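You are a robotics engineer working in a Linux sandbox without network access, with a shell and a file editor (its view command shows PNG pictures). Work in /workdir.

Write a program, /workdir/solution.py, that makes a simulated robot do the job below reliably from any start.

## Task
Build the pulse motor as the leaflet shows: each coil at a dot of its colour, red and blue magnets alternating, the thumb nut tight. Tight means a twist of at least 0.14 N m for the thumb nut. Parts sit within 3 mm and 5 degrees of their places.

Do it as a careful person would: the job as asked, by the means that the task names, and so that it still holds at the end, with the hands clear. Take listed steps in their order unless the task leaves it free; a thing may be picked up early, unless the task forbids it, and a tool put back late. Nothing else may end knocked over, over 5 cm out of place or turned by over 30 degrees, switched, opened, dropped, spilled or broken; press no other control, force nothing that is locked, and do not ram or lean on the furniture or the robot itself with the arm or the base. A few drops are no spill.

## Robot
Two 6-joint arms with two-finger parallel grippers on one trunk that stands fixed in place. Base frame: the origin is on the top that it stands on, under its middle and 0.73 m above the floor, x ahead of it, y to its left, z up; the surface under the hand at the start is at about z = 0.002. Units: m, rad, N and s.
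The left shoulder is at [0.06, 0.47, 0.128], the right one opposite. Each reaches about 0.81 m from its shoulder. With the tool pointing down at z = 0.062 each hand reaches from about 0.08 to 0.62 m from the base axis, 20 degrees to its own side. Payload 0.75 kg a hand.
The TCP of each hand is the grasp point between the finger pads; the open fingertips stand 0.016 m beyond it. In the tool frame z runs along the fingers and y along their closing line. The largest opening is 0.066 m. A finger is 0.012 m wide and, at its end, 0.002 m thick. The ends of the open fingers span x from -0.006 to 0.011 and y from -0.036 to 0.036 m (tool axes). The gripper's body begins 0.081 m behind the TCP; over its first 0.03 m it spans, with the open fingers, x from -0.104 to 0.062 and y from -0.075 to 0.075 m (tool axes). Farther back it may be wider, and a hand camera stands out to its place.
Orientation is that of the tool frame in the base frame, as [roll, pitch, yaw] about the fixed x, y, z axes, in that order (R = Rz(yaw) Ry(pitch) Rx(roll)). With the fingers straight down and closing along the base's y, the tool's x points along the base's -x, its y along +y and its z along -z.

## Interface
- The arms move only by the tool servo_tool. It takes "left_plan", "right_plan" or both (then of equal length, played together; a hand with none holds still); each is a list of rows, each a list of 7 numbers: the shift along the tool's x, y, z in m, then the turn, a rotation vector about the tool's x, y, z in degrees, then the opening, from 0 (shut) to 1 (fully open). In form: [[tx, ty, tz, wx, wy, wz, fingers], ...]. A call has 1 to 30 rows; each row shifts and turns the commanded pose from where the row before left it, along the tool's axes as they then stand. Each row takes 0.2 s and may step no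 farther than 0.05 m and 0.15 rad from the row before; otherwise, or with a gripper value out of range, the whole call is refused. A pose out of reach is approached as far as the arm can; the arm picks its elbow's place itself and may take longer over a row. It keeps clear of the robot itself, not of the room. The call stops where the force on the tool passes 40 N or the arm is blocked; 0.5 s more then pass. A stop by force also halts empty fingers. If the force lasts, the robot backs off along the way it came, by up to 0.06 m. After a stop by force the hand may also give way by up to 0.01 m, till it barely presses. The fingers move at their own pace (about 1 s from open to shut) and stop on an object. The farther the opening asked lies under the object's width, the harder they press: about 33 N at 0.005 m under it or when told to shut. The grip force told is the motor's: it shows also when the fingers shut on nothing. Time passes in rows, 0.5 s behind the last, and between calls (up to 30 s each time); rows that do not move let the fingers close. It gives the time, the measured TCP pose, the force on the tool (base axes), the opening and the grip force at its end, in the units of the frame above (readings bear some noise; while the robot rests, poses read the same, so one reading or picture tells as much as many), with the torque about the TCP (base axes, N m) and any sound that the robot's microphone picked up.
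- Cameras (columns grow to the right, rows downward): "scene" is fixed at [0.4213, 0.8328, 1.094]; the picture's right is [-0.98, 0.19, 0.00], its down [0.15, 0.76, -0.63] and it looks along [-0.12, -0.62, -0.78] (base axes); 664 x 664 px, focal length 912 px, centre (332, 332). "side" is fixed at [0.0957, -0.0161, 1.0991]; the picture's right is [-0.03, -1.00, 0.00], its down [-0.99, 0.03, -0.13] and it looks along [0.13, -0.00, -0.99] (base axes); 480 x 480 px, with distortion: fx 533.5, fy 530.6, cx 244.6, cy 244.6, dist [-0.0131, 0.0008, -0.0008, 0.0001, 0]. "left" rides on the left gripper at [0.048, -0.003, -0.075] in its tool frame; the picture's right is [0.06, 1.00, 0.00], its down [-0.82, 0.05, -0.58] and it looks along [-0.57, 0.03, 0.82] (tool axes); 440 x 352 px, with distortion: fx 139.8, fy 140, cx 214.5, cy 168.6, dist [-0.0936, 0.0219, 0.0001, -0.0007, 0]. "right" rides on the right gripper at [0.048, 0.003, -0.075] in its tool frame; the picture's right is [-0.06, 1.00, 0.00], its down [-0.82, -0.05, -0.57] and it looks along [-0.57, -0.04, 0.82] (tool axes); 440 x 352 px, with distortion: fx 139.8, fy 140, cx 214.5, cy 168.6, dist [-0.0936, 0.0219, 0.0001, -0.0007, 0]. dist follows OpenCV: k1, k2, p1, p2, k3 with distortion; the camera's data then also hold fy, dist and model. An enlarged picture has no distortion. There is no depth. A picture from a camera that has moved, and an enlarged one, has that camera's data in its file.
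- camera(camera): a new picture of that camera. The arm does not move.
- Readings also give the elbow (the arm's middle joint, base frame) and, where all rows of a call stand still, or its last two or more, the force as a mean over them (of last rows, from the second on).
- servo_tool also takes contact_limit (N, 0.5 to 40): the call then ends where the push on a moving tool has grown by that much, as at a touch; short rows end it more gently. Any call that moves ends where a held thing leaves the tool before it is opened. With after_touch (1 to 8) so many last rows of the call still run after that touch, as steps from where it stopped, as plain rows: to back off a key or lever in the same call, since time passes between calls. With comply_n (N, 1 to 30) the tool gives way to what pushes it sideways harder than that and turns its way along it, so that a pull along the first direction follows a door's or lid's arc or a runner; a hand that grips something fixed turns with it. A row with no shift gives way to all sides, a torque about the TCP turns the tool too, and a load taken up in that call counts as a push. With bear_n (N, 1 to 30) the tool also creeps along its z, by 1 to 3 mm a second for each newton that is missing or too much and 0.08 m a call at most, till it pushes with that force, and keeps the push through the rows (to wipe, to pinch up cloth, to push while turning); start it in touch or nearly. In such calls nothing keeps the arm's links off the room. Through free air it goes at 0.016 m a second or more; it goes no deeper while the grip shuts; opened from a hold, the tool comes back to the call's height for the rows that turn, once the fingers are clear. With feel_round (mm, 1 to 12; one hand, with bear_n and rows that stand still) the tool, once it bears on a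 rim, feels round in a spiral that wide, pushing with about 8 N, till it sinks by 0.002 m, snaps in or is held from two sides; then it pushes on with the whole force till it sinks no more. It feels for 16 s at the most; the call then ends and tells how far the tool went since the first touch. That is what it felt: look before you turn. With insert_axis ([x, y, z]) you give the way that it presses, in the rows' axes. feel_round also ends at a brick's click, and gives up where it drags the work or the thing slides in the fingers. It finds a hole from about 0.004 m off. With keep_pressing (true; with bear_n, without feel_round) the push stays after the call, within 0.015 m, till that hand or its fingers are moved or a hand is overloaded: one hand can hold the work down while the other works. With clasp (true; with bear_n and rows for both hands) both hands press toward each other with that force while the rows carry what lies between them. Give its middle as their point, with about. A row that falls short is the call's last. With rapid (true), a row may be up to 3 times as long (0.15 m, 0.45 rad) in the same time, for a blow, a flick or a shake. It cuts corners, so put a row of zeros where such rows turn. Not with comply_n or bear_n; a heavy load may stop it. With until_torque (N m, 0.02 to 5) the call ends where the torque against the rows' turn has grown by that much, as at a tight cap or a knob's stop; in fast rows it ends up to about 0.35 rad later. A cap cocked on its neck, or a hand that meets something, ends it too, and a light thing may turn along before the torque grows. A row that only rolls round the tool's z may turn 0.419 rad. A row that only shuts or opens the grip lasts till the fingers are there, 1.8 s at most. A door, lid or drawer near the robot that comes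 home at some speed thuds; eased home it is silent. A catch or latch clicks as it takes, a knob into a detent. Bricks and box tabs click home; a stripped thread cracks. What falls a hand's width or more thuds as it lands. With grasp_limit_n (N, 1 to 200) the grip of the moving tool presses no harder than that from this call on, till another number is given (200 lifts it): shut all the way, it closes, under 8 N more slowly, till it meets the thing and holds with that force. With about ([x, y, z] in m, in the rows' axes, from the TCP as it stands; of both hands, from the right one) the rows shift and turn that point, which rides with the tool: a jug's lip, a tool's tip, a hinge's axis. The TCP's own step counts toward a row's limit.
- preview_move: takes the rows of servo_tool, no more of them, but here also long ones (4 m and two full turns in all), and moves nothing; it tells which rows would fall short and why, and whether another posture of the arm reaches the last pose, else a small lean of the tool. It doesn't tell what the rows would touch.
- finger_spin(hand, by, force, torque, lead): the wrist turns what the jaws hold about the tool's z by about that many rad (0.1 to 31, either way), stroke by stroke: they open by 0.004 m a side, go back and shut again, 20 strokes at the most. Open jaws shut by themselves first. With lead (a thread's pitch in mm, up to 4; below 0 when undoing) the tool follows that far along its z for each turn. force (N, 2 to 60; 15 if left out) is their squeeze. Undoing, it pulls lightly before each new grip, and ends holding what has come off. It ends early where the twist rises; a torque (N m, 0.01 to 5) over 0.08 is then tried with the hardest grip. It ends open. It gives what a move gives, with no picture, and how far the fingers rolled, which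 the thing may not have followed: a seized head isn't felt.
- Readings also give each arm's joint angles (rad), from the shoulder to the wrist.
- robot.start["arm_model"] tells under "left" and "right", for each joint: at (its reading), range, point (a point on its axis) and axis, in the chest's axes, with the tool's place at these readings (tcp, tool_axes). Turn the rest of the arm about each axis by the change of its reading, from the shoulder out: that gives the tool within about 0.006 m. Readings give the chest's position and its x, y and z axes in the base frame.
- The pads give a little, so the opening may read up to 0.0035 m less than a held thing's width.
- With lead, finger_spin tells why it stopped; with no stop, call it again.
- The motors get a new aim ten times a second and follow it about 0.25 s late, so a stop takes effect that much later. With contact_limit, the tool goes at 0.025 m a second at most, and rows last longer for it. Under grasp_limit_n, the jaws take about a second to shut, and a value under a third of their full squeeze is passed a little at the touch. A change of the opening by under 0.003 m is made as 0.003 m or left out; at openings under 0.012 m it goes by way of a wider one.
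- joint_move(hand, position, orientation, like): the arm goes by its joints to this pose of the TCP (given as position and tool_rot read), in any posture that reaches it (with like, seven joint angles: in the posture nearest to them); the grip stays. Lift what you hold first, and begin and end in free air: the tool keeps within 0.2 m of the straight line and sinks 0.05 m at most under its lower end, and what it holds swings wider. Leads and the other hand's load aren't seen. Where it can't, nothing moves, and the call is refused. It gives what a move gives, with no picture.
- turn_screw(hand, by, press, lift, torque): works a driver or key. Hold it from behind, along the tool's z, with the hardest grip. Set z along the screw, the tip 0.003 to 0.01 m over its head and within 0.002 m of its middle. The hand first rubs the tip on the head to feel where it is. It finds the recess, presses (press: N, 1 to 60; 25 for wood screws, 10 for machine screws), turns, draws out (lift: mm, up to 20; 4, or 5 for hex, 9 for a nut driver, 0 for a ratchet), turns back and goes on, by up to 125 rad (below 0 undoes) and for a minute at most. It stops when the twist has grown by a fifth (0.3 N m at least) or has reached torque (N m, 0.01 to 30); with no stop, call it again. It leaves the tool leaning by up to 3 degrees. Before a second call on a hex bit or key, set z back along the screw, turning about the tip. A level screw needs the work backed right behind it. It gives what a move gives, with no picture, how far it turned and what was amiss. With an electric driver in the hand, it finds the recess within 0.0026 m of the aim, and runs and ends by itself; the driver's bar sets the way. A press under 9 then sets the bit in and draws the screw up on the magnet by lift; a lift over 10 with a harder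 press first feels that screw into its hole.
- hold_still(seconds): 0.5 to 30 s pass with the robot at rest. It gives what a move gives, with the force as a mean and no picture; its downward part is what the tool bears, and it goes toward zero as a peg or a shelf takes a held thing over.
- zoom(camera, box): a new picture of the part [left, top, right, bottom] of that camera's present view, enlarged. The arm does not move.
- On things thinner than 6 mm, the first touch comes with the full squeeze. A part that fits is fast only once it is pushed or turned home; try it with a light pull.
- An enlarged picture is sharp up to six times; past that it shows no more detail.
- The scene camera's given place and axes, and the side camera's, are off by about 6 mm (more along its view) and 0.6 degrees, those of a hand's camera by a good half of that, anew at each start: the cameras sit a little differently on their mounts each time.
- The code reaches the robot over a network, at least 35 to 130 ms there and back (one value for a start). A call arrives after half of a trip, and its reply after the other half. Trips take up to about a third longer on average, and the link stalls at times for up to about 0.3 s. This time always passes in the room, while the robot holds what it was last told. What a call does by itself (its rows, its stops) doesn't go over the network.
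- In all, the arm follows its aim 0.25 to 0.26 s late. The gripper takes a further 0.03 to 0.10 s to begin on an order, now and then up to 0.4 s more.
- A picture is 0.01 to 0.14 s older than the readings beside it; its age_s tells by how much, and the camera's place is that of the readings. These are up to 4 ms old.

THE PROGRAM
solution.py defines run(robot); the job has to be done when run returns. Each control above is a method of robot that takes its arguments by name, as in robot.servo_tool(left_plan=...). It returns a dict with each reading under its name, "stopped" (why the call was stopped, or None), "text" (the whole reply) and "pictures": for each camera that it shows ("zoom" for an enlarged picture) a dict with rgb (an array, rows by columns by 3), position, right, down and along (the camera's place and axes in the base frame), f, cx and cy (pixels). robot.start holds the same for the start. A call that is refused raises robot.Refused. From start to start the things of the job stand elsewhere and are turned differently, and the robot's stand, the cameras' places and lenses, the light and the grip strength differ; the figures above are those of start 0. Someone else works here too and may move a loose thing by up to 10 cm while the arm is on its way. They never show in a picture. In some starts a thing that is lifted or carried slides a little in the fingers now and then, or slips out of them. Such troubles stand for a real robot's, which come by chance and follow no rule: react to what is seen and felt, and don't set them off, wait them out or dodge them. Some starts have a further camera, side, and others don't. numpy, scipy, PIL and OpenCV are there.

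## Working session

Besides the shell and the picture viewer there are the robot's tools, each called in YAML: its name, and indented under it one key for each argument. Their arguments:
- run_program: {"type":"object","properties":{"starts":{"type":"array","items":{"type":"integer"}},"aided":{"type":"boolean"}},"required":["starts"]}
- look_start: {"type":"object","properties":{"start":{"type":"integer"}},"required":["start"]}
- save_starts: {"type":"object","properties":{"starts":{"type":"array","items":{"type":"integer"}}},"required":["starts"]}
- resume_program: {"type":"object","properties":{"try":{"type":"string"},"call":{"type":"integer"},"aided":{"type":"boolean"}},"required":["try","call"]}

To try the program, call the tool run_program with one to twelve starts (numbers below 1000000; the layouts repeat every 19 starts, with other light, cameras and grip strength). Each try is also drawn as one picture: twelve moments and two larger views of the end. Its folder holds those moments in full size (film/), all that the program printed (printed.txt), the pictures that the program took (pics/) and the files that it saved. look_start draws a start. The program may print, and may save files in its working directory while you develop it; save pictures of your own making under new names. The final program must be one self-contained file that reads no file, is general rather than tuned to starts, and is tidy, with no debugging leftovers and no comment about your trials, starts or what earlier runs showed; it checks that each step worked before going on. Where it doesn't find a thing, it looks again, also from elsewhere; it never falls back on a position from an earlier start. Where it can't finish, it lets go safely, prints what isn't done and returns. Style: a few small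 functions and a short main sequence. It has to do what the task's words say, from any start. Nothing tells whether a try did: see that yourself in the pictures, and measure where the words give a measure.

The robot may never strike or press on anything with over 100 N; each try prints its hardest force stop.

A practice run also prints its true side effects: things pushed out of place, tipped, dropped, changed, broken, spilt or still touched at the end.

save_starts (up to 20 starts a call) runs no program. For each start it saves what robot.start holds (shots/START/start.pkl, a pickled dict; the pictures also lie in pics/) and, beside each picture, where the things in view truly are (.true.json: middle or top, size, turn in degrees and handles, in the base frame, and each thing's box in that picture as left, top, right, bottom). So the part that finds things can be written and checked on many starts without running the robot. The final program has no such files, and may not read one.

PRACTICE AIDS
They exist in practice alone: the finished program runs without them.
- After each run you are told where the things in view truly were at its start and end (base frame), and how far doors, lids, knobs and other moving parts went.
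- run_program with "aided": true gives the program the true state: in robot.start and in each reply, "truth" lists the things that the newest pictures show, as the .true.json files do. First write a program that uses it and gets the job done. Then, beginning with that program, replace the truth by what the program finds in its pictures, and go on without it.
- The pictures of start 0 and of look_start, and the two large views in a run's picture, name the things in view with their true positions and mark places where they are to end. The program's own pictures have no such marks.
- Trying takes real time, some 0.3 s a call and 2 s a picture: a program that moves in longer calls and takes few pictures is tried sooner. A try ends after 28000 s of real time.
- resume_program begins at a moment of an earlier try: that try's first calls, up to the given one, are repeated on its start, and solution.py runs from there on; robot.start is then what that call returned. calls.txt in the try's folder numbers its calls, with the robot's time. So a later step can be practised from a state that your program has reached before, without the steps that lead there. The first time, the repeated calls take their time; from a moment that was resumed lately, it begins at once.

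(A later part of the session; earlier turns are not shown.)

```bash
cd /workdir && cat src/d_arm.py src/e_bench.py; cat x_far.py; for f in runs/032_*/log.txt; do echo $f; cat $f | cut -c1-160; done
```

```text
# ---------------------------------------------------------------- one arm

JOINTS, FINE_JOINTS, FULL_OPENING = [0, 1, 3, 4, 5, 6], [1, 2, 3], 66
PAD = (2.5, 0, 8)
FINGER = np.array([(-81, 28, 6, 42), (-46, 28, 4, 38), (-34, 21, 3, 21), (16, 6, 0, 3)])  # z, half width, y from, to
PALM = np.vstack([np.mgrid[-35:36:14, -75:76:15, -111:-80:30].reshape(3, -1).T,
                  np.mgrid[-110:-49:20, -22:23:22, -130:-84:45].reshape(3, -1).T,
                  np.mgrid[38:63:8, -12:13:8, -64:-63].reshape(3, -1).T, around(up(0), 45, -240, -160)])


def finger(opening, side, sweep=0):
    """Points all over one finger, and what it sweeps as it shuts that far, in the tool's frame."""
    def spaced(low, high):
        return np.linspace(low, high, 2 + int((high - low) / 6))

    layers = np.transpose([np.interp(np.arange(16, -81, -7), FINGER[:, 0], column) for column in FINGER.T])
    return np.array([(PAD[0] + x, side * (opening / 2 + y), z) for z, half, inner, outer in layers
                     for x in spaced(-half, half) for y in spaced(inner - sweep, outer)])


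def hand(opening, sweep=0):
    return np.vstack([PALM, finger(opening, 1, sweep), finger(opening, -1, sweep)])


class Arm:
    """An arm with its camera. Its poses are the true ones: the joints' zero offsets are allowed for."""

    def __init__(self, robot, side):
        self.robot, self.side, self.sign = robot, side, 1 if side == "left" else -1
        model, self.lens = robot.start["arm_model"][side], robot.start["pictures"][side]
        shoulder, elbow, wrist = 1000 * np.array(model["point"])[[1, 3, 5]]
        self.shoulder = shoulder + 1000 * np.array(robot.start["chest position"])
        self.lengths = norm([elbow - shoulder, wrist - elbow, 1000 * np.array(model["tcp"]) - wrist], axis=1)
        self.crook = model["at"][3] - np.arccos((elbow - shoulder) @ (wrist - elbow) / self.lengths[:2].prod())
        self.mirror = np.array([-self.sign, 1, 1, -self.sign, 1, -self.sign])
        self.low, self.high = np.array(model["range"])[JOINTS].T + [[0.1], [-0.1]]
        self.low[[1, 2, 4]] = -0.32, self.crook + 0.35, 0.3
        self.offsets, self.way = np.zeros(6), np.ones(6)
        self.opening, self.aim, self.load, self.bumps = FULL_OPENING, None, None, []
        self.read(robot.start)
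        axes = Rotation.from_matrix(np.transpose([self.lens[key] for key in ("right", "down", "along")]))
        self.mount = inv(self.tool()) @ pose(1000 * np.array(self.lens["position"]), axes.as_rotvec())
        self.drawn_mount = self.mount

    def call(self, control, **arguments):
        try:
            return getattr(self.robot, control)(**arguments)
        except self.robot.Refused as refusal:
            self.aim = None
            raise Trouble(f"{control} was refused: {refusal}") from refusal

    def read(self, reply):
        self.reply = reply
        self.joints = np.array(reply[self.side + "_joint angles"])[JOINTS]
        self.gap = 1000 * reply[self.side + "_finger_gap"]
        self.push, self.torque = reply[self.side + "_wrist_force"][2], reply[self.side + "_moment"][2]

    def forward(self, joints):
        a, (upper, fore, last) = joints * self.mirror, self.lengths
        return (pose(self.shoulder) @ about_z(a[0]) @ about_y(a[1] + self.crook) @ up(upper)
                @ about_y(a[2] - self.crook) @ up(fore) @ about_z(a[3]) @ about_y(a[4]) @ about_z(a[5]) @ up(last))

    def inverse(self, T):
        """The joint readings at which the tool is at T; beyond reach, those of the stretched arm."""
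        upper, fore, last = self.lengths
        x, y, z = T[:3, 3] - last * T[:3, 2] - self.shoulder
        bend = np.arccos(np.clip((x * x + y * y + z * z - upper ** 2 - fore ** 2) / (2 * upper * fore), -1, 0.95))
        lean = np.arctan2(np.hypot(x, y), z) - np.arctan2(fore * np.sin(bend), upper + fore * np.cos(bend))
        W = about_y(-lean - bend) @ about_z(-np.arctan2(y, x)) @ T
        return self.mirror * [np.arctan2(y, x), lean - self.crook, bend + self.crook, np.arctan2(W[1, 2], W[0, 2]),
                              tilt(W), np.arctan2(W[2, 1], -W[2, 0])] - self.offsets

    def tool(self, joints=None):
        return self.forward((self.joints if joints is None else joints) + self.offsets)

    def leeway(self, T):
        """How far from its limit the tightest joint is with the tool at T; less still beyond the arm's reach."""
        joints, (upper, fore, last) = self.inverse(T), self.lengths
        beyond = norm(T[:3, 3] - last * T[:3, 2] - self.shoulder) - 0.987 * (upper + fore)
        return min(*(joints - self.low), *(self.high - joints)) - max(0, beyond) / 100

    def bumps_near(self, T):
        """How often the arm has been stopped with the tool at about that pose."""
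        return sum(norm(twist(inv(bump) @ T) / (80, 80, 200, 0.8, 0.8, 0.8)) < 1 for bump in self.bumps)

    def lag(self, joints):
        """How far friction and weight leave each joint from its aim, by the way it last turned."""
        stretch = norm((self.tool(joints)[:3, 3] - self.shoulder)[:2])
        return np.where(self.way > 0, [-5, 5, 1.5, -4, -3, -9], [5, 0.07 * stretch, 16, 3, 2, 7]) / 1000

    def reset_aim(self):
        """Makes the commanded pose known, by an absolute move to where the arm is."""
        aim = self.forward(self.joints - self.lag(self.joints))
        self.read(self.call("joint_move", hand=self.side, position=(aim[:3, 3] / 1000).tolist(),
                            orientation=Rotation.from_matrix(aim[:3, :3]).as_euler("xyz").tolist(),
                            like=self.reply[self.side + "_joint angles"]))
        self.aim = aim

    def play(self, path):
        """Runs through a list of joint readings, one a row."""
        if self.aim is None:
            self.reset_aim()
        rows = []
        for before, joints in zip([self.joints] + path, path):
            self.way = np.where(abs(joints - before) > 0.001, np.sign(joints - before), self.way)
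            rows += self.rows(self.forward(joints - self.lag(joints)))
        self.send(rows)

    def rows(self, aim):
        """The rows, mostly one, that take the commanded pose on to a new aim."""
        shift, turn = np.split(twist(inv(self.aim) @ aim), 2)
        self.aim, count = aim, 1 + int(max(norm(shift) / 48, norm(turn) / 0.145))
        return [np.r_[apply(pose(turn=-turn * i / count), shift) / 1000 / count, np.degrees(turn) / count,
                      self.opening / FULL_OPENING].tolist() for i in range(count)]

    def send(self, rows, **options):
        """Plays rows; gives False if they ended at a twist that was asked for."""
        for first in range(0, len(rows), 30):
            self.read(self.call("servo_tool", **{self.side + "_plan": rows[first:first + 30]}, **options))
            if self.reply["stopped"] or "out of reach" in self.reply["text"]:
                self.aim = None
                if "torque grew" in self.reply["text"]:
                    return False
                self.bumps.append(self.tool())
                raise Trouble(f"the {self.side} arm stopped: {self.reply['stopped'] or 'out of reach'}")
        return True

    def line(self, corners, step=35):
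        """Joint readings along straight ways from pose to pose, as near as the joints' limits allow."""
        path = [self.joints]
        for goal in corners:
            first, last = path[-1], np.clip(self.inverse(goal), self.low, self.high)
            start, goal = self.tool(first), self.tool(last)
            count = int(0.98 + max(norm(goal[:3, 3] - start[:3, 3]) / step, abs(last - first).max() / 0.13))
            for share in np.linspace(0, 1, count + 1)[1:]:
                between = first + share * (last - first)
                T = self.tool(between)
                T[:3, 3] = start[:3, 3] + share * (goal[:3, 3] - start[:3, 3])
                joints = between + (self.inverse(T) - between + np.pi) % (2 * np.pi) - np.pi
                path.append(np.clip(joints, self.low, self.high))
            path += [last] * (count > 0)
        return path[1:] or path

    def move(self, goal, step=35):
        self.play(self.line([goal], step))

    def nudge(self, point, goal):
        """Shifts a point of the tool to a nearby goal, by the three joints that move most finely."""
        here = apply(self.tool(), point)
        slopes = [apply(self.tool(self.joints + 1e-4 * e), point) - here for e in np.eye(6)[FINE_JOINTS]]
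        change, lag = np.zeros(6), self.lag(self.joints)
        change[FINE_JOINTS] = 1e-4 * np.linalg.solve(np.transpose(slopes), goal - here)
        self.way = np.where(abs(change) > 0.0015, np.sign(change), self.way)
        change = 0.8 * change * (change * self.way > 0) + 0.75 * (lag - self.lag(self.joints))
        self.send(self.rows(self.forward(self.inverse(self.aim) + self.offsets + change)))

    def settle(self, point, goal, within=1.2):
        """Nudges till a point of the tool rests that near the goal; gives how far off it ends."""
        for _ in range(10):
            miss = apply(self.tool(), point) - goal
            height_suits = -1.3 < miss[2] < (1.3 if self.push < 7 else np.inf)
            if norm(miss[:2]) < within and height_suits:
                break
            self.nudge(point, goal + (0, 0, miss[2] * height_suits))
        return norm(apply(self.tool(), point) - goal)

    def wound(self):
        """How far the wrist is turned about the tool's z from its middle."""
        return self.joints[5] * self.mirror[5]

    def roll(self, angle, step=0.4, **options):
        """Turns the wrist alone, then rests; gives False if a twist that was asked for ended it."""
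        count, opening = 1 + int(abs(angle) / step), self.opening / FULL_OPENING
        self.aim = None if self.aim is None else self.aim @ about_z(angle)
        self.way[5] = np.sign(angle * self.mirror[5])
        return self.send([[0, 0, 0, 0, 0, float(np.degrees(angle) / count), opening]] * count
                         + [[0, 0, 0, 0, 0, 0, opening]] * 3, **options)

    def fingers(self, opening):
        self.opening = min(opening, FULL_OPENING)
        self.send([[0, 0, 0, 0, 0, 0, self.opening / FULL_OPENING]])

    def carried(self):
        return Thing(self.load.shape, self.tool() @ self.load.pose)

    def body(self):
        """Points all over the hand and what it holds, in the tool's frame."""
        return np.vstack([hand(self.gap), self.load.hull]) if self.load else hand(self.gap)

    def look(self, points, past=()):
        """An enlarged picture of the points from the hand's camera, past the fingers and what else stands over them."""
        camera, (k1, k2) = self.tool() @ self.mount, self.lens.get("dist", (0, 0))[:2]
        local, size = apply(inv(camera), points), np.array(self.lens["rgb"].shape[1::-1])
        flat = np.clip(local[:, :2] / np.maximum(local[:, 2:], 1), -1.8, 1.8)
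        square = (flat ** 2).sum(1, keepdims=True)
        uv = self.lens["f"] * flat * (1 + k1 * square + k2 * square ** 2) + (self.lens["cx"], self.lens["cy"])
        low = np.clip(uv.min(0), 0, size - 30)
        box = np.r_[low, np.clip(uv.max(0), low + 30, size)].round().astype(int).tolist()
        screens = [apply(self.tool(), dots[dots[:, 2] > -60]) for dots in (finger(self.gap, 1), finger(self.gap, -1))]
        screens += [drum for thing in past for drum in thing.drums_over(np.mean(points, axis=0)[2])]
        return View(self.call("zoom", camera=self.side, box=box)["pictures"]["zoom"], camera, screens)


# ---------------------------------------------------------------- the bench: what stands where, and ways across it

CRUISE = 120
NEAR_CORNER = (575, -590, 0)  # the hands keep this side of it till the leaflet shows how deep the bench is
TURNS = np.arange(36) * np.pi / 18


def down(place, heading=0.0, lean=0.0):
    """A tool pose with the fingers down; a lean below 0 points them along the heading."""
    return pose(place) @ about_z(heading) @ about_y(np.pi + lean)


class Bench:
    def __init__(self, robot):
        self.arms = [Arm(robot, side) for side in ("left", "right")]
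        self.out = list(self.arms)
        self.stands, self.walls = Thing(STANDS, pose()), Thing(WALLS, pose(NEAR_CORNER))
        self.leaflets, self.loose, self.motor = [], [], []
        self.to_do, self.done = list(SEATS), []
        self.asides = cycle([(0, 0, 0), (35, 20, 0), (-35, 20, 0), (0, -40, 0)])

    def seat_pose(self, seat):
        return level(self.motor[-1].pose @ pose(seat.place))

    def parts(self, shape):
        return [thing for thing in self.loose if thing.shape is shape]

    def lacks(self, shape):
        return len(self.parts(shape)) < sum(seat.shape is shape for seat in self.to_do)

    def known(self, shape):
        """The places of known things that could be taken for a lost part of that shape."""
        fitted = [Thing(shape, host.pose @ pose(seat.place)) for host, seat in self.done if seat.shape is shape]
        terminals = [place for base in self.motor[:1] for place in apply(base.pose, at(TERMINALS, (15,)))]
        return [thing.middle for thing in self.loose + fitted] + terminals

    def tick_off(self, part):
        """Counts a part that sits on the next seat as a piece of the motor from now on."""
        seat, host = self.to_do.pop(0), self.motor[-1]
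        self.loose.remove(part)
        self.done.append((host, seat))
        if part.shape is ROTOR:
            self.motor.append(Thing(ROTOR.joined(SHAFT_END, (0, 0, 28)), part.pose))
        else:
            host.shape = host.shape.joined(part.shape, seat.place)

    def clearance(self, points, skip=None):
        """For each set of points, how near it comes to a thing."""
        things = [self.stands, self.walls, *self.leaflets, *self.loose, *self.motor]
        return np.min([thing.distance(points).min(-1) for thing in things if thing is not skip], axis=0)

    def park(self, but=None):
        for arm in [arm for arm in self.out if arm is not but]:
            self.cross(arm, down((340, 430 * arm.sign, 150)))
        self.out = [but] if but else []

    def travel(self, arm, goal):
        self.park(but=arm)
        self.cross(arm, goal)

    def cross(self, arm, goal):
        """Goes up, across and down, drawing in toward the arm's own side where the straight way is not clear."""
        body, home, ways = arm.body(), np.array([270, 230 * arm.sign]), []
        ends = [up(max(0, CRUISE - apply(T, body)[:, 2].min())) @ T for T in (arm.tool(), goal)]
        for share in (0, 0.3, 0.6, 1):
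            drawn = [pose((*share * (home - T[:2, 3]), 0)) @ T for T in ends if share]
            path = arm.line([ends[0], *drawn, ends[1], goal])
            points = np.array([apply(arm.tool(joints), body) for joints in path])
            high = points[..., 2].min(1) > CRUISE - 30
            ways.append((min(self.clearance(points[high]), default=np.inf), path))
            if ways[-1][0] > 12:
                break
        arm.play(max(ways, key=lambda way: way[0])[1])

    def overlook(self, arm, spot, distance, axis=(0, 0, 1)):
        """Brings the hand's camera to where it sees a spot past the fingers, as nearly along the axis as it can."""
        poses = [down(spot, heading, lean) @ pose((distance / 13 - 48, 0, 75 - distance))
                 for lean in (0, -0.25, -0.5, 0.5) for heading in TURNS[::2]]
        room = self.clearance(np.array([apply(T, arm.body()) for T in poses]))
        costs = [np.arccos(0.9999 * abs(T[:3, 2] @ axis)) + 0.1 * abs(arm.inverse(T) - arm.joints)[5]
                 + 5 * max(0, 0.05 - arm.leeway(T)) + max(0, 20 - gap) + arm.bumps_near(T)
                 for T, gap in zip(poses, room)]
        self.travel(arm, poses[np.argmin(costs)])

    def nearest_arm(self, spot):
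        return min(self.arms, key=lambda arm: norm(arm.shoulder[:2] - spot[:2]))

# ---- practice only: push the base out of reach first
_draw_near = draw_near; PUSHED = []
def draw_near(bench):
    if not PUSHED:
        PUSHED.append(1); base = bench.motor[0]
        rim = apply(base.pose, at([*78 * circle(48), *1.12 * np.array(TERMINALS)], (8,)))
        ok = [s for s in np.mgrid[0:101:5, -100:101:5, 0:1].reshape(3, -1).T if norm(s) <= 100 and bench.clearance(rim + np.linspace(0.1, 1, 10)[:, None, None] * s, base).min() > 8]
        s = max(ok, key=lambda s: min(norm((base.pose[:3, 3] + s - a.shoulder)[:2]) for a in bench.arms))
        builtins.print('push', base.pose[:3, 3], s); slide_base(bench, s * .5); slide_base(bench, s * .5); builtins.print('pushed', base.pose[:3, 3], min(norm((base.pose[:3, 3] - a.shoulder)[:2]) for a in bench.arms))
    r = _draw_near(bench); builtins.print('drawn', bench.motor[0].pose[:3, 3], r)
    if r: bench.to_do = []
    return r
runs/032_start73/log.txt
   [pic 3 base q 0.86 c 1.00]
   [pic 4 base q 0.87 c 1.00]
   [pic 5 base q 0.89 c 1.00]
   [pic 6 base q 0.86 c 1.00]
   [pic 7 base q 0.87 c 1.00]
   [pic 8 base q 0.91 c 1.00]
   [pic 9 base q 0.85 c 1.00]
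   [pic 10 base q 0.88 c 1.00]
   [pic 11 base q 0.84 c 1.00]
   [pic 12 base q 0.81 c 1.00]
   [pic 13 base q 0.82 c 1.00]
   [pic 14 base q 0.84 c 1.00]
   [pic 15 base q 0.82 c 1.00]
   [pic 16 base q 0.82 c 1.00]
   [pic 17 base q 0.80 c 1.00]
misfit 0.712422532164098
   [pic 18 leaflet q 0.90 c 1.00]
   [pic 19 leaflet q 1.00 c 1.00]
   [pic 21 collar q 0.54 c 0.22]
   [pic 22 red magnet q 0.53 c 0.31]
   [pic 23 blue magnet q 0.55 c 0.43]
   [pic 24 spacer q 0.46 c 0.14]
   [pic 25 spacer q 0.46 c 0.34]
   [pic 28 red magnet q 0.94 c 1.00]
   [pic 29 red magnet q 0.84 c 1.00]
  found red magnet [246.18 -76.68  11.39] q 0.94 tilt 0 low -0.1 room 48.4 True True
  found red magnet [ 302.27 -167.04   11.43] q 0.84 tilt 0 low -0.1 room 78.6 True True
   [pic 30 blue magnet q 0.93 c 0.61]
  found blue magnet [177.4  -39.72  10.64] q 0.93 tilt 0 low -0.9 room 68.1 True True
   [pic 34 blue magnet q 0.85 c 0.96]
  found blue magnet [ 252.78 -199.96   11.78] q 0.85 tilt 0 low 0.3 room 49.4 True True
   [pic 36 rotor q 0.97 c 1.00]
  found rotor [ 403.59 -247.16   13.12] q 0.97 tilt 0 low -1.0 room 100.6 True True
   [pic 43 green coil q 0.94 c 0.67]
  found green coil [156.33 159.15  10.27] q 0.94 tilt 0 low -0.7 room 168.1 True True
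   [pic 44 collar q 0.24 c 1.00]
   [pic 45 spacer q 0.98 c 1.00]
  found spacer [140.41  36.22  11.67] q 0.98 tilt 0 low -1.1 room 74.5 True True
   [pic 47 yellow coil q 0.97 c 1.00]
  found yellow coil [233.21 131.33  12.31] q 0.97 tilt 0 low 1.3 room 64.8 True True
   [pic 49 white coil q 0.93 c 0.69]
  found white coil [465.96 134.82  12.15] q 0.93 tilt 0 low 1.2 room 57.1 True True
   [pic 52 collar q 0.95 c 0.98]
  found collar [578.67 248.04   3.39] q 0.95 tilt 0 low -1.4 room 33.3 True True
   [pic 54 yellow coil q 0.80 c 0.85]
  found yellow coil [363.92 279.5   10.74] q 0.80 tilt 0 low -0.3 room 149.3 True True
   [pic 55 white coil q 0.82 c 1.00]
  found white coil [334.66 178.41  13.17] q 0.82 tilt 0 low 2.2 room 88.2 True True
   [pic 56 thumb nut q 0.80 c 0.87]
  found thumb nut [455.22 197.44  12.67] q 0.80 tilt 0 low 3.9 room 46.5 True True
   [pic 58 green coil q 0.99 c 1.00]
  found green coil [272.83 226.18  12.73] q 0.99 tilt 0 low 1.7 room 61.1 True True
FOUND leaflet [533.38  -3.84   3.12] [ 0. -0. -2.]
FOUND leaflet [525.67 658.61   3.27] [ 0. -2. -1.]
FOUND base [376.54 -28.11   1.79] [ -0.   0. -93.]
  slid [30. 15.  0.] [20.97 16.54 -6.88] [-10.1, -11.1, -2.2] 7.4
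   [pic 59 base q 0.12 c 0.12]
   [pic 60 base q 0.86 c 1.00]
  host [-19.92  24.03   0.38   0.09   0.12   5.79] [401.56  -9.45   2.17]
   [pic 61 base q 0.84 c 1.00]
  host [-0.17 -1.91 -1.17 -0.22 -0.19  0.23] [399.64  -9.37   1.  ]
  slid [30. 15.  0.] [19.07 17.8  -5.16] [-11.3, -10.8, 0.7] 7.4
   [pic 62 base q 0.13 c 0.00]
   [pic 63 base q 0.89 c 1.00]
  host [-17.47  21.8    1.35   0.08   0.14  -2.23] [420.48   9.25   2.28]
   [pic 64 base q 0.88 c 1.00]
  host [ 0.67 -2.39 -1.61 -0.16 -0.14  0.15] [418.1    8.55   0.67]
   [pic 65 base q 0.83 c 1.00]
  host [-1.11  0.6   0.54  0.18  0.07 -0.02] [418.67   9.67   1.21]
  slid [-15  35   0] [-20.37  30.52  -3.94] [5.4, -10.8, -4.9] 7.4
   [pic 66 base q 0.08 c 0.00]
   [pic 67 base q 0.84 c 1.00]
  host [-30.9  -17.95  -0.33   0.16  -0.2   -0.32] [400.2   40.25   0.94]
   [pic 68 base q 0.84 c 1.00]
  host [ 0.4  -0.87  0.73  0.07  0.2  -0.04] [399.33  39.84   1.66]
STATE s0 150 339.8
The motor is built.
calls 154 pics 69 sim t 346.5 real 484 in calls 344
runs/032_start74/log.txt
   [pic 1 base q 0.85 c 1.00]
   [pic 2 base q 0.87 c 1.00]
   [pic 3 base q 0.89 c 1.00]
   [pic 4 base q 0.85 c 1.00]
   [pic 5 base q 0.85 c 1.00]
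   [pic 6 base q 0.91 c 1.00]
   [pic 7 base q 0.84 c 1.00]
   [pic 8 base q 0.87 c 1.00]
   [pic 9 base q 0.82 c 1.00]
   [pic 10 base q 0.81 c 1.00]
   [pic 11 base q 0.83 c 1.00]
   [pic 12 base q 0.86 c 1.00]
   [pic 13 base q 0.84 c 1.00]
   [pic 14 base q 0.85 c 1.00]
   [pic 15 base q 0.81 c 1.00]
misfit 0.8156030549228294
   [pic 16 leaflet q 1.00 c 1.00]
   [pic 17 leaflet q 1.00 c 1.00]
   [pic 19 collar q 0.36 c 0.52]
   [pic 20 red magnet q 0.49 c 0.45]
   [pic 21 blue magnet q 0.57 c 0.38]
   [pic 22 spacer q 0.42 c 0.22]
   [pic 25 collar q 0.76 c 0.38]
   [pic 26 red magnet q 0.94 c 0.85]
  found red magnet [181.02 -51.73  11.4 ] q 0.94 tilt 0 low -0.1 room 86.4 True True
   [pic 27 blue magnet q 0.89 c 1.00]
  found blue magnet [238.78 -74.79  14.24] q 0.89 tilt 0 low 2.7 room 31.8 True True
   [pic 29 collar q 0.62 c 0.36]
   [pic 30 red magnet q 1.00 c 0.79]
  found red magnet [128.96 -36.18  10.94] q 1.00 tilt 0 low -0.6 room 44.3 True True
   [pic 31 spacer q 0.43 c 0.53]
   [pic 32 spacer q 0.42 c 0.38]
   [pic 34 blue magnet q 0.86 c 0.86]
  found blue magnet [ 162.04 -231.19   11.98] q 0.86 tilt 0 low 0.5 room 154.7 True True
   [pic 37 rotor q 0.99 c 1.00]
  found rotor [ 365.51 -243.14   16.74] q 0.99 tilt 0 low 2.8 room 99.5 True True
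   [pic 39 spacer q 0.41 c 0.27]
   [pic 45 yellow coil q 0.21 c 0.43]
   [pic 46 collar q 0.10 c 0.97]
   [pic 47 collar q 0.22 c 1.00]
   [pic 49 yellow coil q 0.88 c 1.00]
  found yellow coil [180.22  58.96  11.29] q 0.88 tilt 0 low 0.3 room 98.1 True True
   [pic 50 green coil q 0.95 c 0.96]
  found green coil [305.63 150.3   11.65] q 0.95 tilt 0 low 0.6 room 123.9 True True
   [pic 51 white coil q 0.91 c 0.76]
  found white coil [303.28  79.09  12.05] q 0.91 tilt 0 low 1.1 room 54.2 True True
   [pic 53 yellow coil q 0.82 c 0.81]
  found yellow coil [377.01 123.69  14.18] q 0.82 tilt 0 low 3.2 room 59.2 True True
   [pic 54 spacer q 1.00 c 1.00]
  found spacer [427.53  68.27  13.46] q 1.00 tilt 0 low 0.7 room 58.0 True True
   [pic 56 white coil q 0.29 c 0.57]
   [pic 57 collar q 0.42 c 0.32]
   [pic 60 green coil q 0.79 c 1.00]
  found green coil [328.23 215.45  13.92] q 0.79 tilt 0 low 2.9 room 52.0 True True
   [pic 61 thumb nut q 0.92 c 0.79]
  found thumb nut [356.35 325.79  13.63] q 0.92 tilt 0 low 4.9 room 96.9 True True
   [pic 62 collar q 0.98 c 0.99]
  found collar [382.96 189.03   7.94] q 0.98 tilt 0 low 3.2 room 43.8 True True
   [pic 64 white coil q 0.90 c 0.99]
  found white coil [214.05 174.19  14.13] q 0.90 tilt 0 low 3.1 room 77.6 True True
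FOUND leaflet [534.4 -28.9   4.2] [ 0. -1.  0.]
FOUND leaflet [534.02 660.8    4.06] [ 0. -1.  0.]
FOUND base [346.33 -48.36   2.97] [-0. -0.  0.]
  slid [45. 10.  0.] [31.03 15.12 -4.8 ] [-9.7, -6.3, 0.0] 7.4
   [pic 65 base q 0.06 c 0.00]
   [pic 66 base q 0.85 c 1.00]
  host [31.45 15.48  1.7   0.17 -0.01 -1.29] [377.7  -32.7    4.65]
   [pic 67 base q 0.90 c 1.00]
  host [ 0.17 -0.06 -0.52 -0.05 -0.18 -0.01] [377.86 -32.76   4.13]
  slid [45. 10.  0.] [29.48 15.47 -5.91] [-12.7, -9.6, 0.1] 7.8
   [pic 68 base q 0.09 c 0.12]
   [pic 69 base q 0.91 c 1.00]
  host [20.72  7.88 -0.78  0.07  0.18  0.75] [398.72 -25.24   3.44]
   [pic 70 base q 0.89 c 1.00]
  host [ 0.1   0.75  0.57 -0.12 -0.08 -0.  ] [398.82 -24.5    4.01]
STATE s0 135 276.3
The motor is built.
calls 139 pics 71 sim t 284.1 real 411 in calls 299
runs/032_start81/log.txt
   [pic 4 base q 0.84 c 1.00]
   [pic 5 base q 0.89 c 1.00]
   [pic 6 base q 0.87 c 1.00]
   [pic 7 base q 0.86 c 1.00]
   [pic 8 base q 0.88 c 1.00]
   [pic 9 base q 0.90 c 1.00]
   [pic 10 base q 0.85 c 1.00]
   [pic 11 base q 0.85 c 1.00]
   [pic 12 base q 0.85 c 1.00]
   [pic 13 base q 0.85 c 1.00]
   [pic 14 base q 0.81 c 1.00]
   [pic 15 base q 0.85 c 1.00]
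   [pic 16 base q 0.87 c 1.00]
   [pic 17 base q 0.87 c 1.00]
   [pic 18 base q 0.87 c 1.00]
misfit 0.7866173404680283
   [pic 19 leaflet q 1.00 c 1.00]
   [pic 20 leaflet q 1.00 c 1.00]
   [pic 22 red magnet q 0.56 c 0.36]
   [pic 23 blue magnet q 0.56 c 0.44]
   [pic 26 blue magnet q 0.81 c 1.00]
  found blue magnet [219.05 -70.15  12.41] q 0.81 tilt 0 low 0.9 room 68.8 True True
   [pic 30 red magnet q 0.95 c 1.00]
  found red magnet [ 245.56 -251.9    11.35] q 0.95 tilt 0 low -0.1 room 173.7 True True
   [pic 32 rotor q 0.96 c 1.00]
  found rotor [ 355.91 -241.75   13.7 ] q 0.96 tilt 0 low -0.5 room 100.8 True True
   [pic 36 blue magnet q 0.93 c 0.95]
  found blue magnet [ 317.29 -375.23   11.2 ] q 0.93 tilt 0 low -0.3 room 74.9 True True
   [pic 41 green coil q 0.96 c 0.92]
  found green coil [185.9  121.28  10.04] q 0.96 tilt 0 low -1.0 room 118.0 True True
   [pic 42 white coil q 0.88 c 0.78]
  found white coil [275.21 137.25  13.19] q 0.88 tilt 0 low 2.2 room 72.8 True True
   [pic 43 collar q 0.60 c 0.07]
   [pic 44 red magnet q 0.88 c 1.00]
  found red magnet [213.71  24.47  12.9 ] q 0.88 tilt 0 low 1.4 room 43.2 True True
   [pic 46 white coil q 0.92 c 0.73]
  found white coil [414.01 143.94  13.45] q 0.92 tilt 0 low 2.4 room 71.7 True True
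   [pic 47 collar q 1.00 c 0.93]
  found collar [357.14 134.89   5.68] q 1.00 tilt 0 low 0.9 room 40.6 True True
   [pic 49 thumb nut q 0.59 c 0.35]
   [pic 50 spacer q 0.46 c 0.29]
   [pic 52 thumb nut q 0.89 c 1.00]
  found thumb nut [466.84 254.94  13.61] q 0.89 tilt 0 low 4.9 room 39.2 True True
   [pic 54 yellow coil q 0.98 c 1.00]
  found yellow coil [401.5  258.36  12.83] q 0.98 tilt 0 low 1.8 room 51.9 True True
   [pic 55 green coil q 0.85 c 1.00]
  found green coil [338.89 195.3   13.17] q 0.85 tilt 0 low 2.2 room 52.1 True True
   [pic 57 yellow coil q 0.87 c 1.00]
  found yellow coil [202.35 192.94  13.  ] q 0.87 tilt 0 low 2.0 room 56.5 True True
   [pic 59 spacer q 1.00 c 1.00]
  found spacer [118.76 261.95  11.1 ] q 1.00 tilt 0 low -1.7 room 91.4 True True
FOUND leaflet [518.03   1.97   4.69] [ 0. -1. -0.]
FOUND leaflet [527.52 658.2    4.67] [ 0. -1. -0.]
FOUND base [352.28   6.54   2.75] [  0.  -0. -91.]
  slid [35.  -2.5  0. ] [ 15.24 -10.72  -1.52] [-11.9, 8.8, 2.0] 7.7
   [pic 60 base q 0.12 c 0.00]
   [pic 61 base q 0.89 c 1.00]
  host [ 9.78 16.    0.02 -0.12  0.07  5.34] [368.18  -3.42   2.84]
   [pic 62 base q 0.88 c 1.00]
  host [ 0.02  0.22 -0.82  0.08 -0.06  0.13] [368.4   -3.42   2.02]
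  slid [35.  -2.5  0. ] [20.78 -8.95 -5.08] [-12.3, 9.4, -0.8] 7.6
   [pic 63 base q 0.09 c 0.00]
   [pic 64 base q 0.88 c 1.00]
  host [13.65 19.89  1.33 -0.01 -0.21  5.4 ] [389.37 -15.32   3.42]
   [pic 65 base q 0.89 c 1.00]
  host [-0.82 -0.56 -0.73 -0.08  0.25  0.14] [388.68 -14.62   2.69]
   [pic 66 base q 0.84 c 1.00]
  host [ 0.47  0.12  0.1   0.21 -0.21 -0.23] [388.88 -15.05   2.78]
  slid [ -5 -15   0] [ -9.07 -12.34  -5.02] [7.2, 11.2, -4.8] 7.7
   [pic 67 base q 0.84 c 1.00]
  host [ 9.77 -9.71 -0.1   0.03  0.13  0.72] [381.06 -26.4    2.69]
STATE s0 150 320.2
The motor is built.
calls 154 pics 68 sim t 327.6 real 444 in calls 331
```

```bash
cd /workdir && cat src/a_geom.py src/b_parts.py src/c_vision.py
```

```text
"""Builds the pulse motor. Lengths are in mm, angles in rad, poses are 4 x 4 matrices."""
from contextlib import suppress
from dataclasses import dataclass, field, replace
from itertools import cycle

import cv2
import numpy as np
from numpy.linalg import inv, norm
from scipy.optimize import least_squares
from scipy.spatial.distance import cdist
from scipy.spatial.transform import Rotation


class Trouble(Exception):
    """A step did not work out."""


class BadHold(Trouble):
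    """A part has to be set down and taken anew."""


# ---------------------------------------------------------------- poses

def pose(shift=(0, 0, 0), turn=(0, 0, 0)):
    T = np.eye(4)
    T[:3, :3], T[:3, 3] = cv2.Rodrigues(np.array(turn, float))[0], shift
    return T


def twist(T):
    """The shift and the rotation vector of a pose."""
    return np.r_[T[:3, 3], Rotation.from_matrix(T[:3, :3]).as_rotvec()]


def up(height):
    return pose((0, 0, height))


def about_y(angle):
    return pose(turn=(0, angle, 0))


def about_z(angle):
    return pose(turn=(0, 0, angle))


def apply(T, points):
    return np.asarray(points, float) @ T[:3, :3].T + T[:3, 3]


def tilt(T):
    return np.arccos(np.clip(T[2, 2], -1, 1))


def level(T):
    """The upright pose at the same place and with the same heading."""
    return pose(T[:3, 3], (0, 0, np.arctan2(T[1, 0] - T[0, 1], T[0, 0] + T[1, 1])))


def steadied(T, slope):
    """A measured pose, taken as upright if it slopes less than that."""
    return level(T) if tilt(T) < slope else T


def circle(count):
    angles = np.arange(count) * 2 * np.pi / count
    return np.c_[np.cos(angles), np.sin(angles)]


def around(T, radius, foot, top):
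    """Points on a cylinder about a pose's z."""
    return apply(T, [(x, y, z) for x, y in radius * circle(16) for z in (foot, top)])


# ---------------------------------------------------------------- the kit

COLOURS = {  # lowest and highest hue, saturation and brightness
    "red": ((-20, 0.22, 0.2), (16, 1, 1)), "orange": ((10, 0.3, 0.35), (42, 1, 1)),
    "brass": ((20, 0.2, 0.2), (64, 1, 1)), "yellow": ((39, 0.22, 0.4), (70, 1, 1)),
    "green": ((95, 0.2, 0.2), (158, 1, 1)), "blue": ((204, 0.25, 0.12), (255, 1, 1)),
    "purple": ((258, 0.13, 0.15), (330, 1, 1)), "white": ((-30, 0, 0.55), (330, 0.24, 1)),
    "grey": ((-30, 0, 0.15), (330, 0.3, 1)), "glare": ((-30, 0, 0.8), (330, 0.25, 1))}


@dataclass(eq=False)
class Shape:
    """A kind of thing, in a frame of its own at the middle of its foot."""
    name: str
    rings: list                                 # level circular edges: x, y, radius, z
    drums: list                                 # solid upright cylinders: x, y, radius, foot, top
    marks: list                                 # coloured spots: x, y, z, colour
    lines: list = field(default_factory=list)   # straight edges
    repeat: float = 0                           # the turn after which it looks the same; 0 if round
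    grip: tuple = None                          # its width between the fingers, and their tips' height

    @property
    def radius(self):
        return max(np.hypot(x, y) + radius for x, y, radius, _, _ in self.drums)

    @property
    def height(self):
        return max(drum[-1] for drum in self.drums)

    @property
    def flip(self):
        return pose((0, 0, self.height), (0, np.pi, 0))

    def distance(self, points):
        x, y, z = np.moveaxis(points, -1, 0)
        return np.min([np.maximum(np.hypot(x - a, y - b) - radius, np.maximum(foot - z, z - top))
                       for a, b, radius, foot, top in self.drums], axis=0)

    def width(self, held):
        """Its size between the fingers when it has that pose in the tool's frame."""
        return self.height if abs(held[1, 2]) > 0.7 else self.grip[0]

    def resting(self, place, slope=0.0, heading=0.0):
        """Its pose when it rests on a place with its axis sloping that far from the vertical."""
        lift = self.radius * np.sin(slope) + self.height / 2 * np.cos(slope)
        return pose(place) @ up(lift) @ about_z(heading) @ about_y(slope) @ up(-self.height / 2)

    def joined(self, other, place):
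        """This shape with another one standing on it."""
        x, y, z = place
        return replace(self, rings=self.rings + [np.add(ring, (x, y, 0, z)) for ring in other.rings],
                       drums=self.drums + [np.add(drum, (x, y, 0, z, z)) for drum in other.drums],
                       marks=self.marks + [(*np.add(mark[:3], place), mark[3]) for mark in other.marks[:8:2]],
                       repeat=2 * np.pi)


class Board(Shape):
    """The leaflet: its foot edge runs along y, and it leans back along x."""

    def distance(self, points):
        x, y, z = np.moveaxis(points, -1, 0)
        return np.max([0.5 * z - 0.866 * x, abs(y) - 210, z - 265], axis=0) - 10


class Walls(Shape):
    """The room's corner, with one wall ahead and one to the right."""

    def distance(self, points):
        return np.minimum(-points[..., 0], points[..., 1])


class Wheel(Shape):
    """The rotor: it is open between its rim, hub, cups and spokes."""

    def distance(self, points):
        across, along = np.moveaxis(np.sort(abs(points[..., :2])), -1, 0)
        out = np.hypot(across, along)
        window = np.min([59 - out, out - 15, np.hypot(across, along - 48) - 13.8, across - 7], axis=0)
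        return np.maximum(super().distance(points), window)


def at(centres, *items):
    return [(*centre, *item) for centre in centres for item in items]


def round_part(name, colour, rings, drums, tips, face=None):
    radius, _, top = drums[0]
    marks = at(0.75 * radius * circle(8), (top, face or colour)) + at(radius * circle(12), (0.55 * top, colour))
    return Shape(name, at(AXIS, *rings), at(AXIS, *drums), marks, grip=(2 * radius, tips))


AXIS, PEGS, DOTS, CUPS = [(0, 0)], 48 * circle(6), 71.5 * circle(6), 48 * circle(4)
TERMINALS = [(-15, -86), (0, -86), (15, -86)]
DOT_COLOURS = ["yellow", "green", "white"] * 2
PLATE, PEG_TOP, SHAFT_TOP, CUP_FLOOR, CUP_TOP = 16, 38, 89, 3, 12

BASE = Shape("base",
             at(AXIS, (77.8, PLATE), (78.9, 14.8), (3, SHAFT_TOP)) + at(DOTS, (5.2, PLATE))
             + at(PEGS, (5.05, 36), (3.4, PEG_TOP)) + at(TERMINALS, (3.7, 22)),
             at(AXIS, (78.9, 2, 14.8), (4.2, PLATE, 86), (3, 86, SHAFT_TOP)) + at(PEGS, (5.05, PLATE, 36))
             + at(TERMINALS, (9.5, 17, 20)),
             [(*dot, PLATE, colour) for dot, colour in zip(DOTS, DOT_COLOURS)]
             + at([(-8, -81), (8, -81)], (20, "orange")), repeat=2 * np.pi)
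SHAFT_END = Shape("shaft", at(AXIS, (3, 19)), at(AXIS, (4.2, 0, 16), (3, 16, 19)), [])
ROTOR = Wheel("rotor",
              at(AXIS, (4.4, 28), (11.1, 28), (15, 27.5), (59, 6.8), (64, 6.4)) + at(CUPS, (10.4, 10.9), (13.8, 11.5)),
              at(AXIS, (15, 6.4, 27.5), (64, 0, 6.4)) + at(CUPS, (13.8, 6.4, 10.9)),
              at(13 * circle(8), (28, "grey")), repeat=np.pi / 2, grip=(30, 11))
SPACER = round_part("spacer", "brass", [(4.4, 26), (9, 25.5), (9, 0.5), (4.4, 0)], [(9, 0.5, 25.5)], 9,
                    "brass or glare")
COLLAR = round_part("collar", "orange", [(4.4, 10), (11, 9.5), (11, 0.5), (4.4, 0)], [(11, 0.5, 9.5)], 2)
NUT = round_part("thumb nut", "purple", [(4.3, 18), (13.5, 17.5), (13.5, 5.5), (9, 0.5), (4.3, 0)],
                 [(13.5, 5.5, 17.5), (9, 0.5, 5.5)], 5)
COILS = {colour: round_part(colour + " coil", colour, [(5.4, 22), (17, 22), (17, 19.5), (17, 2.5), (17, 0), (5.4, 0)],
                            [(17, 19.5, 22), (17, 0, 2.5), (16.3, 2.5, 19.5)], 6) for colour in DOT_COLOURS}
MAGNETS = {colour: round_part(colour + " magnet", colour, [(9, 24), (10, 23), (10, 1), (9, 0), (7.5, 0)],
                              [(10, 1, 23), (9, 0, 1)], 12) for colour in ("red", "blue")}
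LEAFLET = Board("leaflet", [], [], [(2, y, 4, "white") for y in range(-200, 201, 25)],
                [[(0, y, 0), (0, y + 30, 0)] for y in range(-210, 210, 30)]
                + [[(0.577 * z, y, z), (0.577 * (z + 30), y, z + 30)] for y in (-210, 210) for z in range(0, 240, 30)],
                repeat=2 * np.pi)
WALLS, WALL_BEHIND_LEAFLET = Walls("walls", [], [], []), 195
STANDS = Shape("robot", [], [(0, 0, 55, 0, 110), (-25, 0, 35, 0, 200), (-60, 0, 40, 0, 500),
                             (60, 470, 105, 0, 25), (60, -470, 105, 0, 25), (60, 470, 65, 0, 160),
                             (60, -470, 65, 0, 160)], [])


@dataclass(eq=False)
class Thing:
    shape: Shape
    pose: np.ndarray

    @property
    def middle(self):
        return apply(self.pose, (0, 0, self.shape.height / 2))

    @property
    def hull(self):
        return around(self.pose, self.shape.radius, 0, self.shape.height)

    @property
    def low(self):
        return self.hull[:, 2].min()

    def distance(self, points):
        return self.shape.distance(apply(inv(self.pose), points))

    def drums_over(self, height):
        """Points round as much of each of its slim drums as lies above a height."""
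        hulls = [around(self.pose @ pose((x, y, 0)), *size) for x, y, *size in self.shape.drums if size[0] < 40]
        return [np.maximum(hull, (-np.inf, -np.inf, height)) for hull in hulls if hull[:, 2].max() > height]


@dataclass(eq=False)
class Seat:
    """Where a part belongs on the base or rotor, and how high above that it meets its peg, cup or shaft."""
    shape: Shape
    place: tuple
    mouth: float


SEATS = [Seat(SPACER, (0, 0, PLATE), SHAFT_TOP - PLATE),
         *[Seat(COILS[colour], (*peg, PLATE), PEG_TOP - PLATE) for peg, colour in zip(PEGS, DOT_COLOURS)],
         Seat(ROTOR, (0, 0, PLATE + 26), SHAFT_TOP - PLATE - 26),
         *[Seat(MAGNETS["red"], (*cup, CUP_FLOOR), CUP_TOP - CUP_FLOOR) for cup in CUPS[0::2]],
         *[Seat(MAGNETS["blue"], (*cup, CUP_FLOOR), CUP_TOP - CUP_FLOOR) for cup in CUPS[1::2]],
         Seat(COLLAR, (0, 0, 28), 19), Seat(NUT, (0, 0, 38), 9)]


# ---------------------------------------------------------------- measuring shapes in pictures

USUAL_SPREAD = (5, 5, 5, 0.1, 0.1, 0.1)


class View:
    """An undistorted picture with its camera's pose. Screens are the point sets of things that block it."""

    def __init__(self, picture, camera, screens=()):
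        self.camera, self.f, self.tints = camera, picture["f"], {}
        self.centre = np.float32([picture["cx"], picture["cy"]]) - 0.5
        rgb = cv2.GaussianBlur(np.float32(picture["rgb"] / 255), (0, 0), 0.8)
        self.lab, self.hsv = cv2.cvtColor(rgb, cv2.COLOR_RGB2Lab), cv2.cvtColor(rgb, cv2.COLOR_RGB2HSV)
        self.hsv[..., 0] = (self.hsv[..., 0] + 30) % 360 - 30
        self.open = np.pad(np.ones(np.subtract(rgb.shape[:2], 6), np.float32), 3)
        for points in screens:
            cv2.fillConvexPoly(self.open, cv2.convexHull(np.int32(self.pixels(points))), 0)

    def pixels(self, points, shifts=None):
        """Where points show; with shifts, once for each shift of them."""
        local = apply(inv(self.camera), points)
        if shifts is not None:
            local = np.float32(local) + np.float32(shifts @ self.camera[:3, :3])[:, None]
        return local[..., :2] * (self.f / np.maximum(local[..., 2:], 1)) + self.centre

    def has(self, colour):
        """Per pixel, whether it has that colour."""
        if colour not in self.tints:
            self.tints[colour] = self.open * np.any([((self.hsv >= low) & (self.hsv <= np.add(high, 1e-3))).all(2)
                                                     for low, high in map(COLOURS.get, colour.split(" or "))], axis=0)
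        return self.tints[colour]


def sample(image, uv, border=cv2.BORDER_CONSTANT):
    return cv2.remap(image, np.float32(uv), None, cv2.INTER_LINEAR, borderMode=border) if uv.size else uv[..., 0]


def hidden(points, eye, drums):
    """Which of the points lie behind one of the upright cylinders."""
    result, ray = np.zeros(len(points), bool), eye - points + 1e-9
    for x, y, radius, foot, top in drums:
        ends = np.sort(np.clip((np.array([[foot + 0.1], [top - 0.1]]) - points[:, 2]) / ray[:, 2], 0, 1), axis=0)
        start = points[:, :2] - (x, y)
        nearest = np.clip(-(start * ray[:, :2]).sum(1) / (ray[:, :2] ** 2).sum(1), *ends)
        result |= (ends[1] > ends[0]) & (norm(start + nearest[:, None] * ray[:, :2], axis=1) < radius - 0.1)
    return result


def outline(view, shape, T, step=1.5):
    """The edge points of a shape at pose T that face the camera: in its own frame, as pixels, and their normals."""
    eye, lines, pieces = apply(inv(T), view.camera[:3, 3]), list(shape.lines), []
    for x, y, radius, z in shape.rings:
        c, s = circle(int(18 * radius ** 0.5 / step)).T
        pieces.append(np.c_[x + radius * c, y + radius * s, z + 0 * c, -s, c, 0 * c])
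    for x, y, radius, foot, top in shape.drums:
        distance = np.hypot(eye[0] - x, eye[1] - y)
        for side in (1, -1) if distance > 1.5 * radius and top - foot > 4 else ():
            angle = np.arctan2(eye[1] - y, eye[0] - x) + side * np.arccos(radius / distance)
            lines.append([(x + radius * np.cos(angle), y + radius * np.sin(angle), z) for z in (foot, top)])
    for a, b in np.array(lines, float):
        along = np.linspace(a, b, 2 + int(4 * norm(b - a) ** 0.5 / step))[1:-1]
        pieces.append(np.c_[along, 0 * along + (b - a) / norm(b - a)])
    points, tangents = np.hsplit(np.vstack(pieces), 2)
    seen = ~hidden(points, eye, shape.drums)
    points, tangents = points[seen], tangents[seen]
    uv = view.pixels(apply(T, points))
    ahead = view.pixels(apply(T, points + 0.01 * tangents)) - uv
    return points, uv, ahead[:, ::-1] * (-1, 1) / (norm(ahead, axis=1, keepdims=True) + 1e-12)


def edge_field(lab):
    """Per pixel, the doubled direction of the colour gradient, of length near 1 on a clear edge."""
    gx, gy = cv2.Sobel(lab, -1, 1, 0) / 8, cv2.Sobel(lab, -1, 0, 1) / 8
    xx, yy, xy = (gx * gx).sum(2), (gy * gy).sum(2), (gx * gy).sum(2)
    return cv2.GaussianBlur(np.dstack([xx - yy, 2 * xy]) / (xx + yy + 9)[..., None], (0, 0), 0.7)


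def colour_share(view, shape, T, shifts=np.zeros((1, 3))):
    """For each shift of the shape, the share of its visible marks that show their colour."""
    spots = np.array([mark[:3] for mark in shape.marks], float)
    facing = np.flatnonzero(~hidden(spots, apply(inv(T), view.camera[:3, 3]), shape.drums))
    uv = view.pixels(apply(T, spots), shifts)
    right, seen = np.zeros((2, len(shifts), 1))
    for i in facing:
        right += sample(view.has(shape.marks[i][3]), uv[:, i:i + 1])
        seen += sample(view.open, uv[:, i:i + 1])
    return (right / np.maximum(seen, 3))[:, 0]


def search(view, shape, guesses, span):
    """Shifts the guesses about level; gives the places where colours and edges suit the shape, the best first."""
    step = min(0.5 + span / 40, max(1.5, span / 85))
    scale = np.clip(1.3 * norm(view.camera[:3, 3] - guesses[0][:3, 3]) / (view.f * step), 0.1, 1)
    edges = edge_field(cv2.resize(view.lab, None, fx=scale, fy=scale, interpolation=cv2.INTER_AREA))
    grid, hits = np.mgrid[-span:span:step, -span:span:step, 0:1].reshape(3, -1).T, []
    for T in guesses:
        share = colour_share(view, shape, T, grid)
        shifts, share = grid[share > min(0.35, span / 100)], share[share > min(0.35, span / 100)]
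        if len(shifts):
            points, _, normals = outline(view, shape, T, 2.5)
            uv = view.pixels(apply(T, points), shifts)
            seen, doubled = sample(view.open, uv), np.c_[normals[:, 0] ** 2 - normals[:, 1] ** 2, 2 * normals.prod(1)]
            met = np.einsum("spk,pk,sp->s", sample(edges, (uv + 0.5) * scale - 0.5), np.float32(doubled), seen)
            scores = met / np.maximum(seen.sum(1), 0.6 * len(points)) * (0.5 + 0.5 * share)
            while len(scores) and scores.max() > 0.1:
                best = shifts[scores.argmax()]
                hits.append((scores.max(), pose(best) @ T))
                apart = (norm(shifts - best, axis=1) > 8) & (scores > 0.1)
                shifts, scores = shifts[apart], scores[apart]
    return [T for _, T in sorted(hits, key=lambda hit: -hit[0])]


def nearest_edges(view, uv, normals, reach):
    """For each pixel, the edge found along its normal and how clear that is, from 0 to 1."""
    steps = np.arange(-reach - 1.5, reach + 1.6, 0.5)
    across, along = uv[:, None] + steps[:, None] * normals[:, None], normals[:, None, ::-1] * (1, -1)
    profile = sum(sample(view.lab, across + side * along, cv2.BORDER_REPLICATE) for side in (-1.5, 0, 1.5))
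    slope, steps = norm(profile[:, 2:] - profile[:, :-2], axis=2) / 3, steps[2:-2]
    before, here, after = slope[:, :-2], slope[:, 1:-1], slope[:, 2:]
    peak = (here >= before) & (here > after) & (here > 1)
    best = np.arange(len(uv)), (peak * np.sqrt(here) * np.exp(-(steps / reach) ** 2)).argmax(1)
    before, here, after = before[best], here[best], after[best]
    offset = steps[best[1]] + 0.25 * np.clip((before - after) / (before - 2 * here + after - 1e-6), -1, 1)
    return uv + offset[:, None] * normals, peak[best] * here ** 2 / (here ** 2 + 9)


def refine(view, shape, guess, spread, reaches=(10, 8, 6, 4, 3, 2, 2)):
    """Fits the pose to the edges, within about spread of the guess; also gives the share of edges met."""
    T, prior = guess, np.diag(1 / np.array([*spread[:5], spread[5] if shape.repeat else 1e-4]) ** 2)
    for reach in reaches:
        points, uv, normals = outline(view, shape, T)
        seen = sample(view.open, uv[None])[0] > 0.9
        if seen.sum() < max(25, 0.2 * len(seen)):
            return T, 0.0
        points, uv, normals = points[seen], uv[seen], normals[seen]
        edges, clear = nearest_edges(view, uv, normals, reach)
        slopes = 1e4 * np.array([((view.pixels(apply(T @ pose(e[:3], e[3:]), points)) - uv) * normals).sum(1)
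                                 for e in 1e-4 * np.eye(6)])
        for _ in range(5):
            miss = ((edges - view.pixels(apply(T, points))) * normals).sum(1)
            weighted = slopes * clear / (1 + (miss / (0.35 * reach)) ** 2) ** 2
            change = np.linalg.solve(weighted @ slopes.T + prior, weighted @ miss + prior @ twist(inv(T) @ guess))
            T = T @ pose(change[:3], change[3:])
    crowding = (cdist(uv, uv) < 2 * view.f / norm(T[:3, 3] - view.camera[:3, 3])).sum(1)
    return T, np.average((abs(miss) < 1.2) & (clear > 0.2), weights=1 / crowding)


def tipped(shape, T):
    """A pose, and the same tipped a little to all sides about the shape's top."""
    return [T @ pose((0, 0, shape.height), (x, y, 0)) @ up(-shape.height) for x, y in [(0, 0), *0.11 * circle(6)]]


def best_fit(view, shape, guesses, span, spread=USUAL_SPREAD):
    """The pose near the guesses, the first by choice, that suits the picture best, and the share of edges met."""
    def merit(fit):
        return fit[1] + 0.2 * colour_share(view, shape, fit[0])[0] - 0.02 * norm(twist(inv(guesses[0]) @ fit[0])[3:])

    def best(starts):
        return max([refine(view, shape, start, spread) for start in starts], key=merit)

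    if shape.repeat:
        T, quality = best(guesses[:1] + search(view, shape, guesses, span)[:5])
    else:
        starts = search(view, shape, [T for guess in guesses for T in tipped(shape, guess)], span)
        before, (T, quality) = 0, best(guesses[:1] + starts[:10])
        while quality > before + 0.02:
            ray = T[:3, 3] - view.camera[:3, 3]
            before, (T, quality) = quality, best(tipped(shape, T) + [pose(far * ray) @ T for far in (-0.03, 0.03)])
        sunk = min(0, Thing(shape, T).low + 2) / (view.camera - T)[2, 3]
        T = pose(max(sunk, -0.55 / shape.radius) * (T - view.camera)[:3, 3]) @ T  # chamfers make it look farther
    view.note(shape, guesses[0], T, quality)  #D
    return T, quality
```

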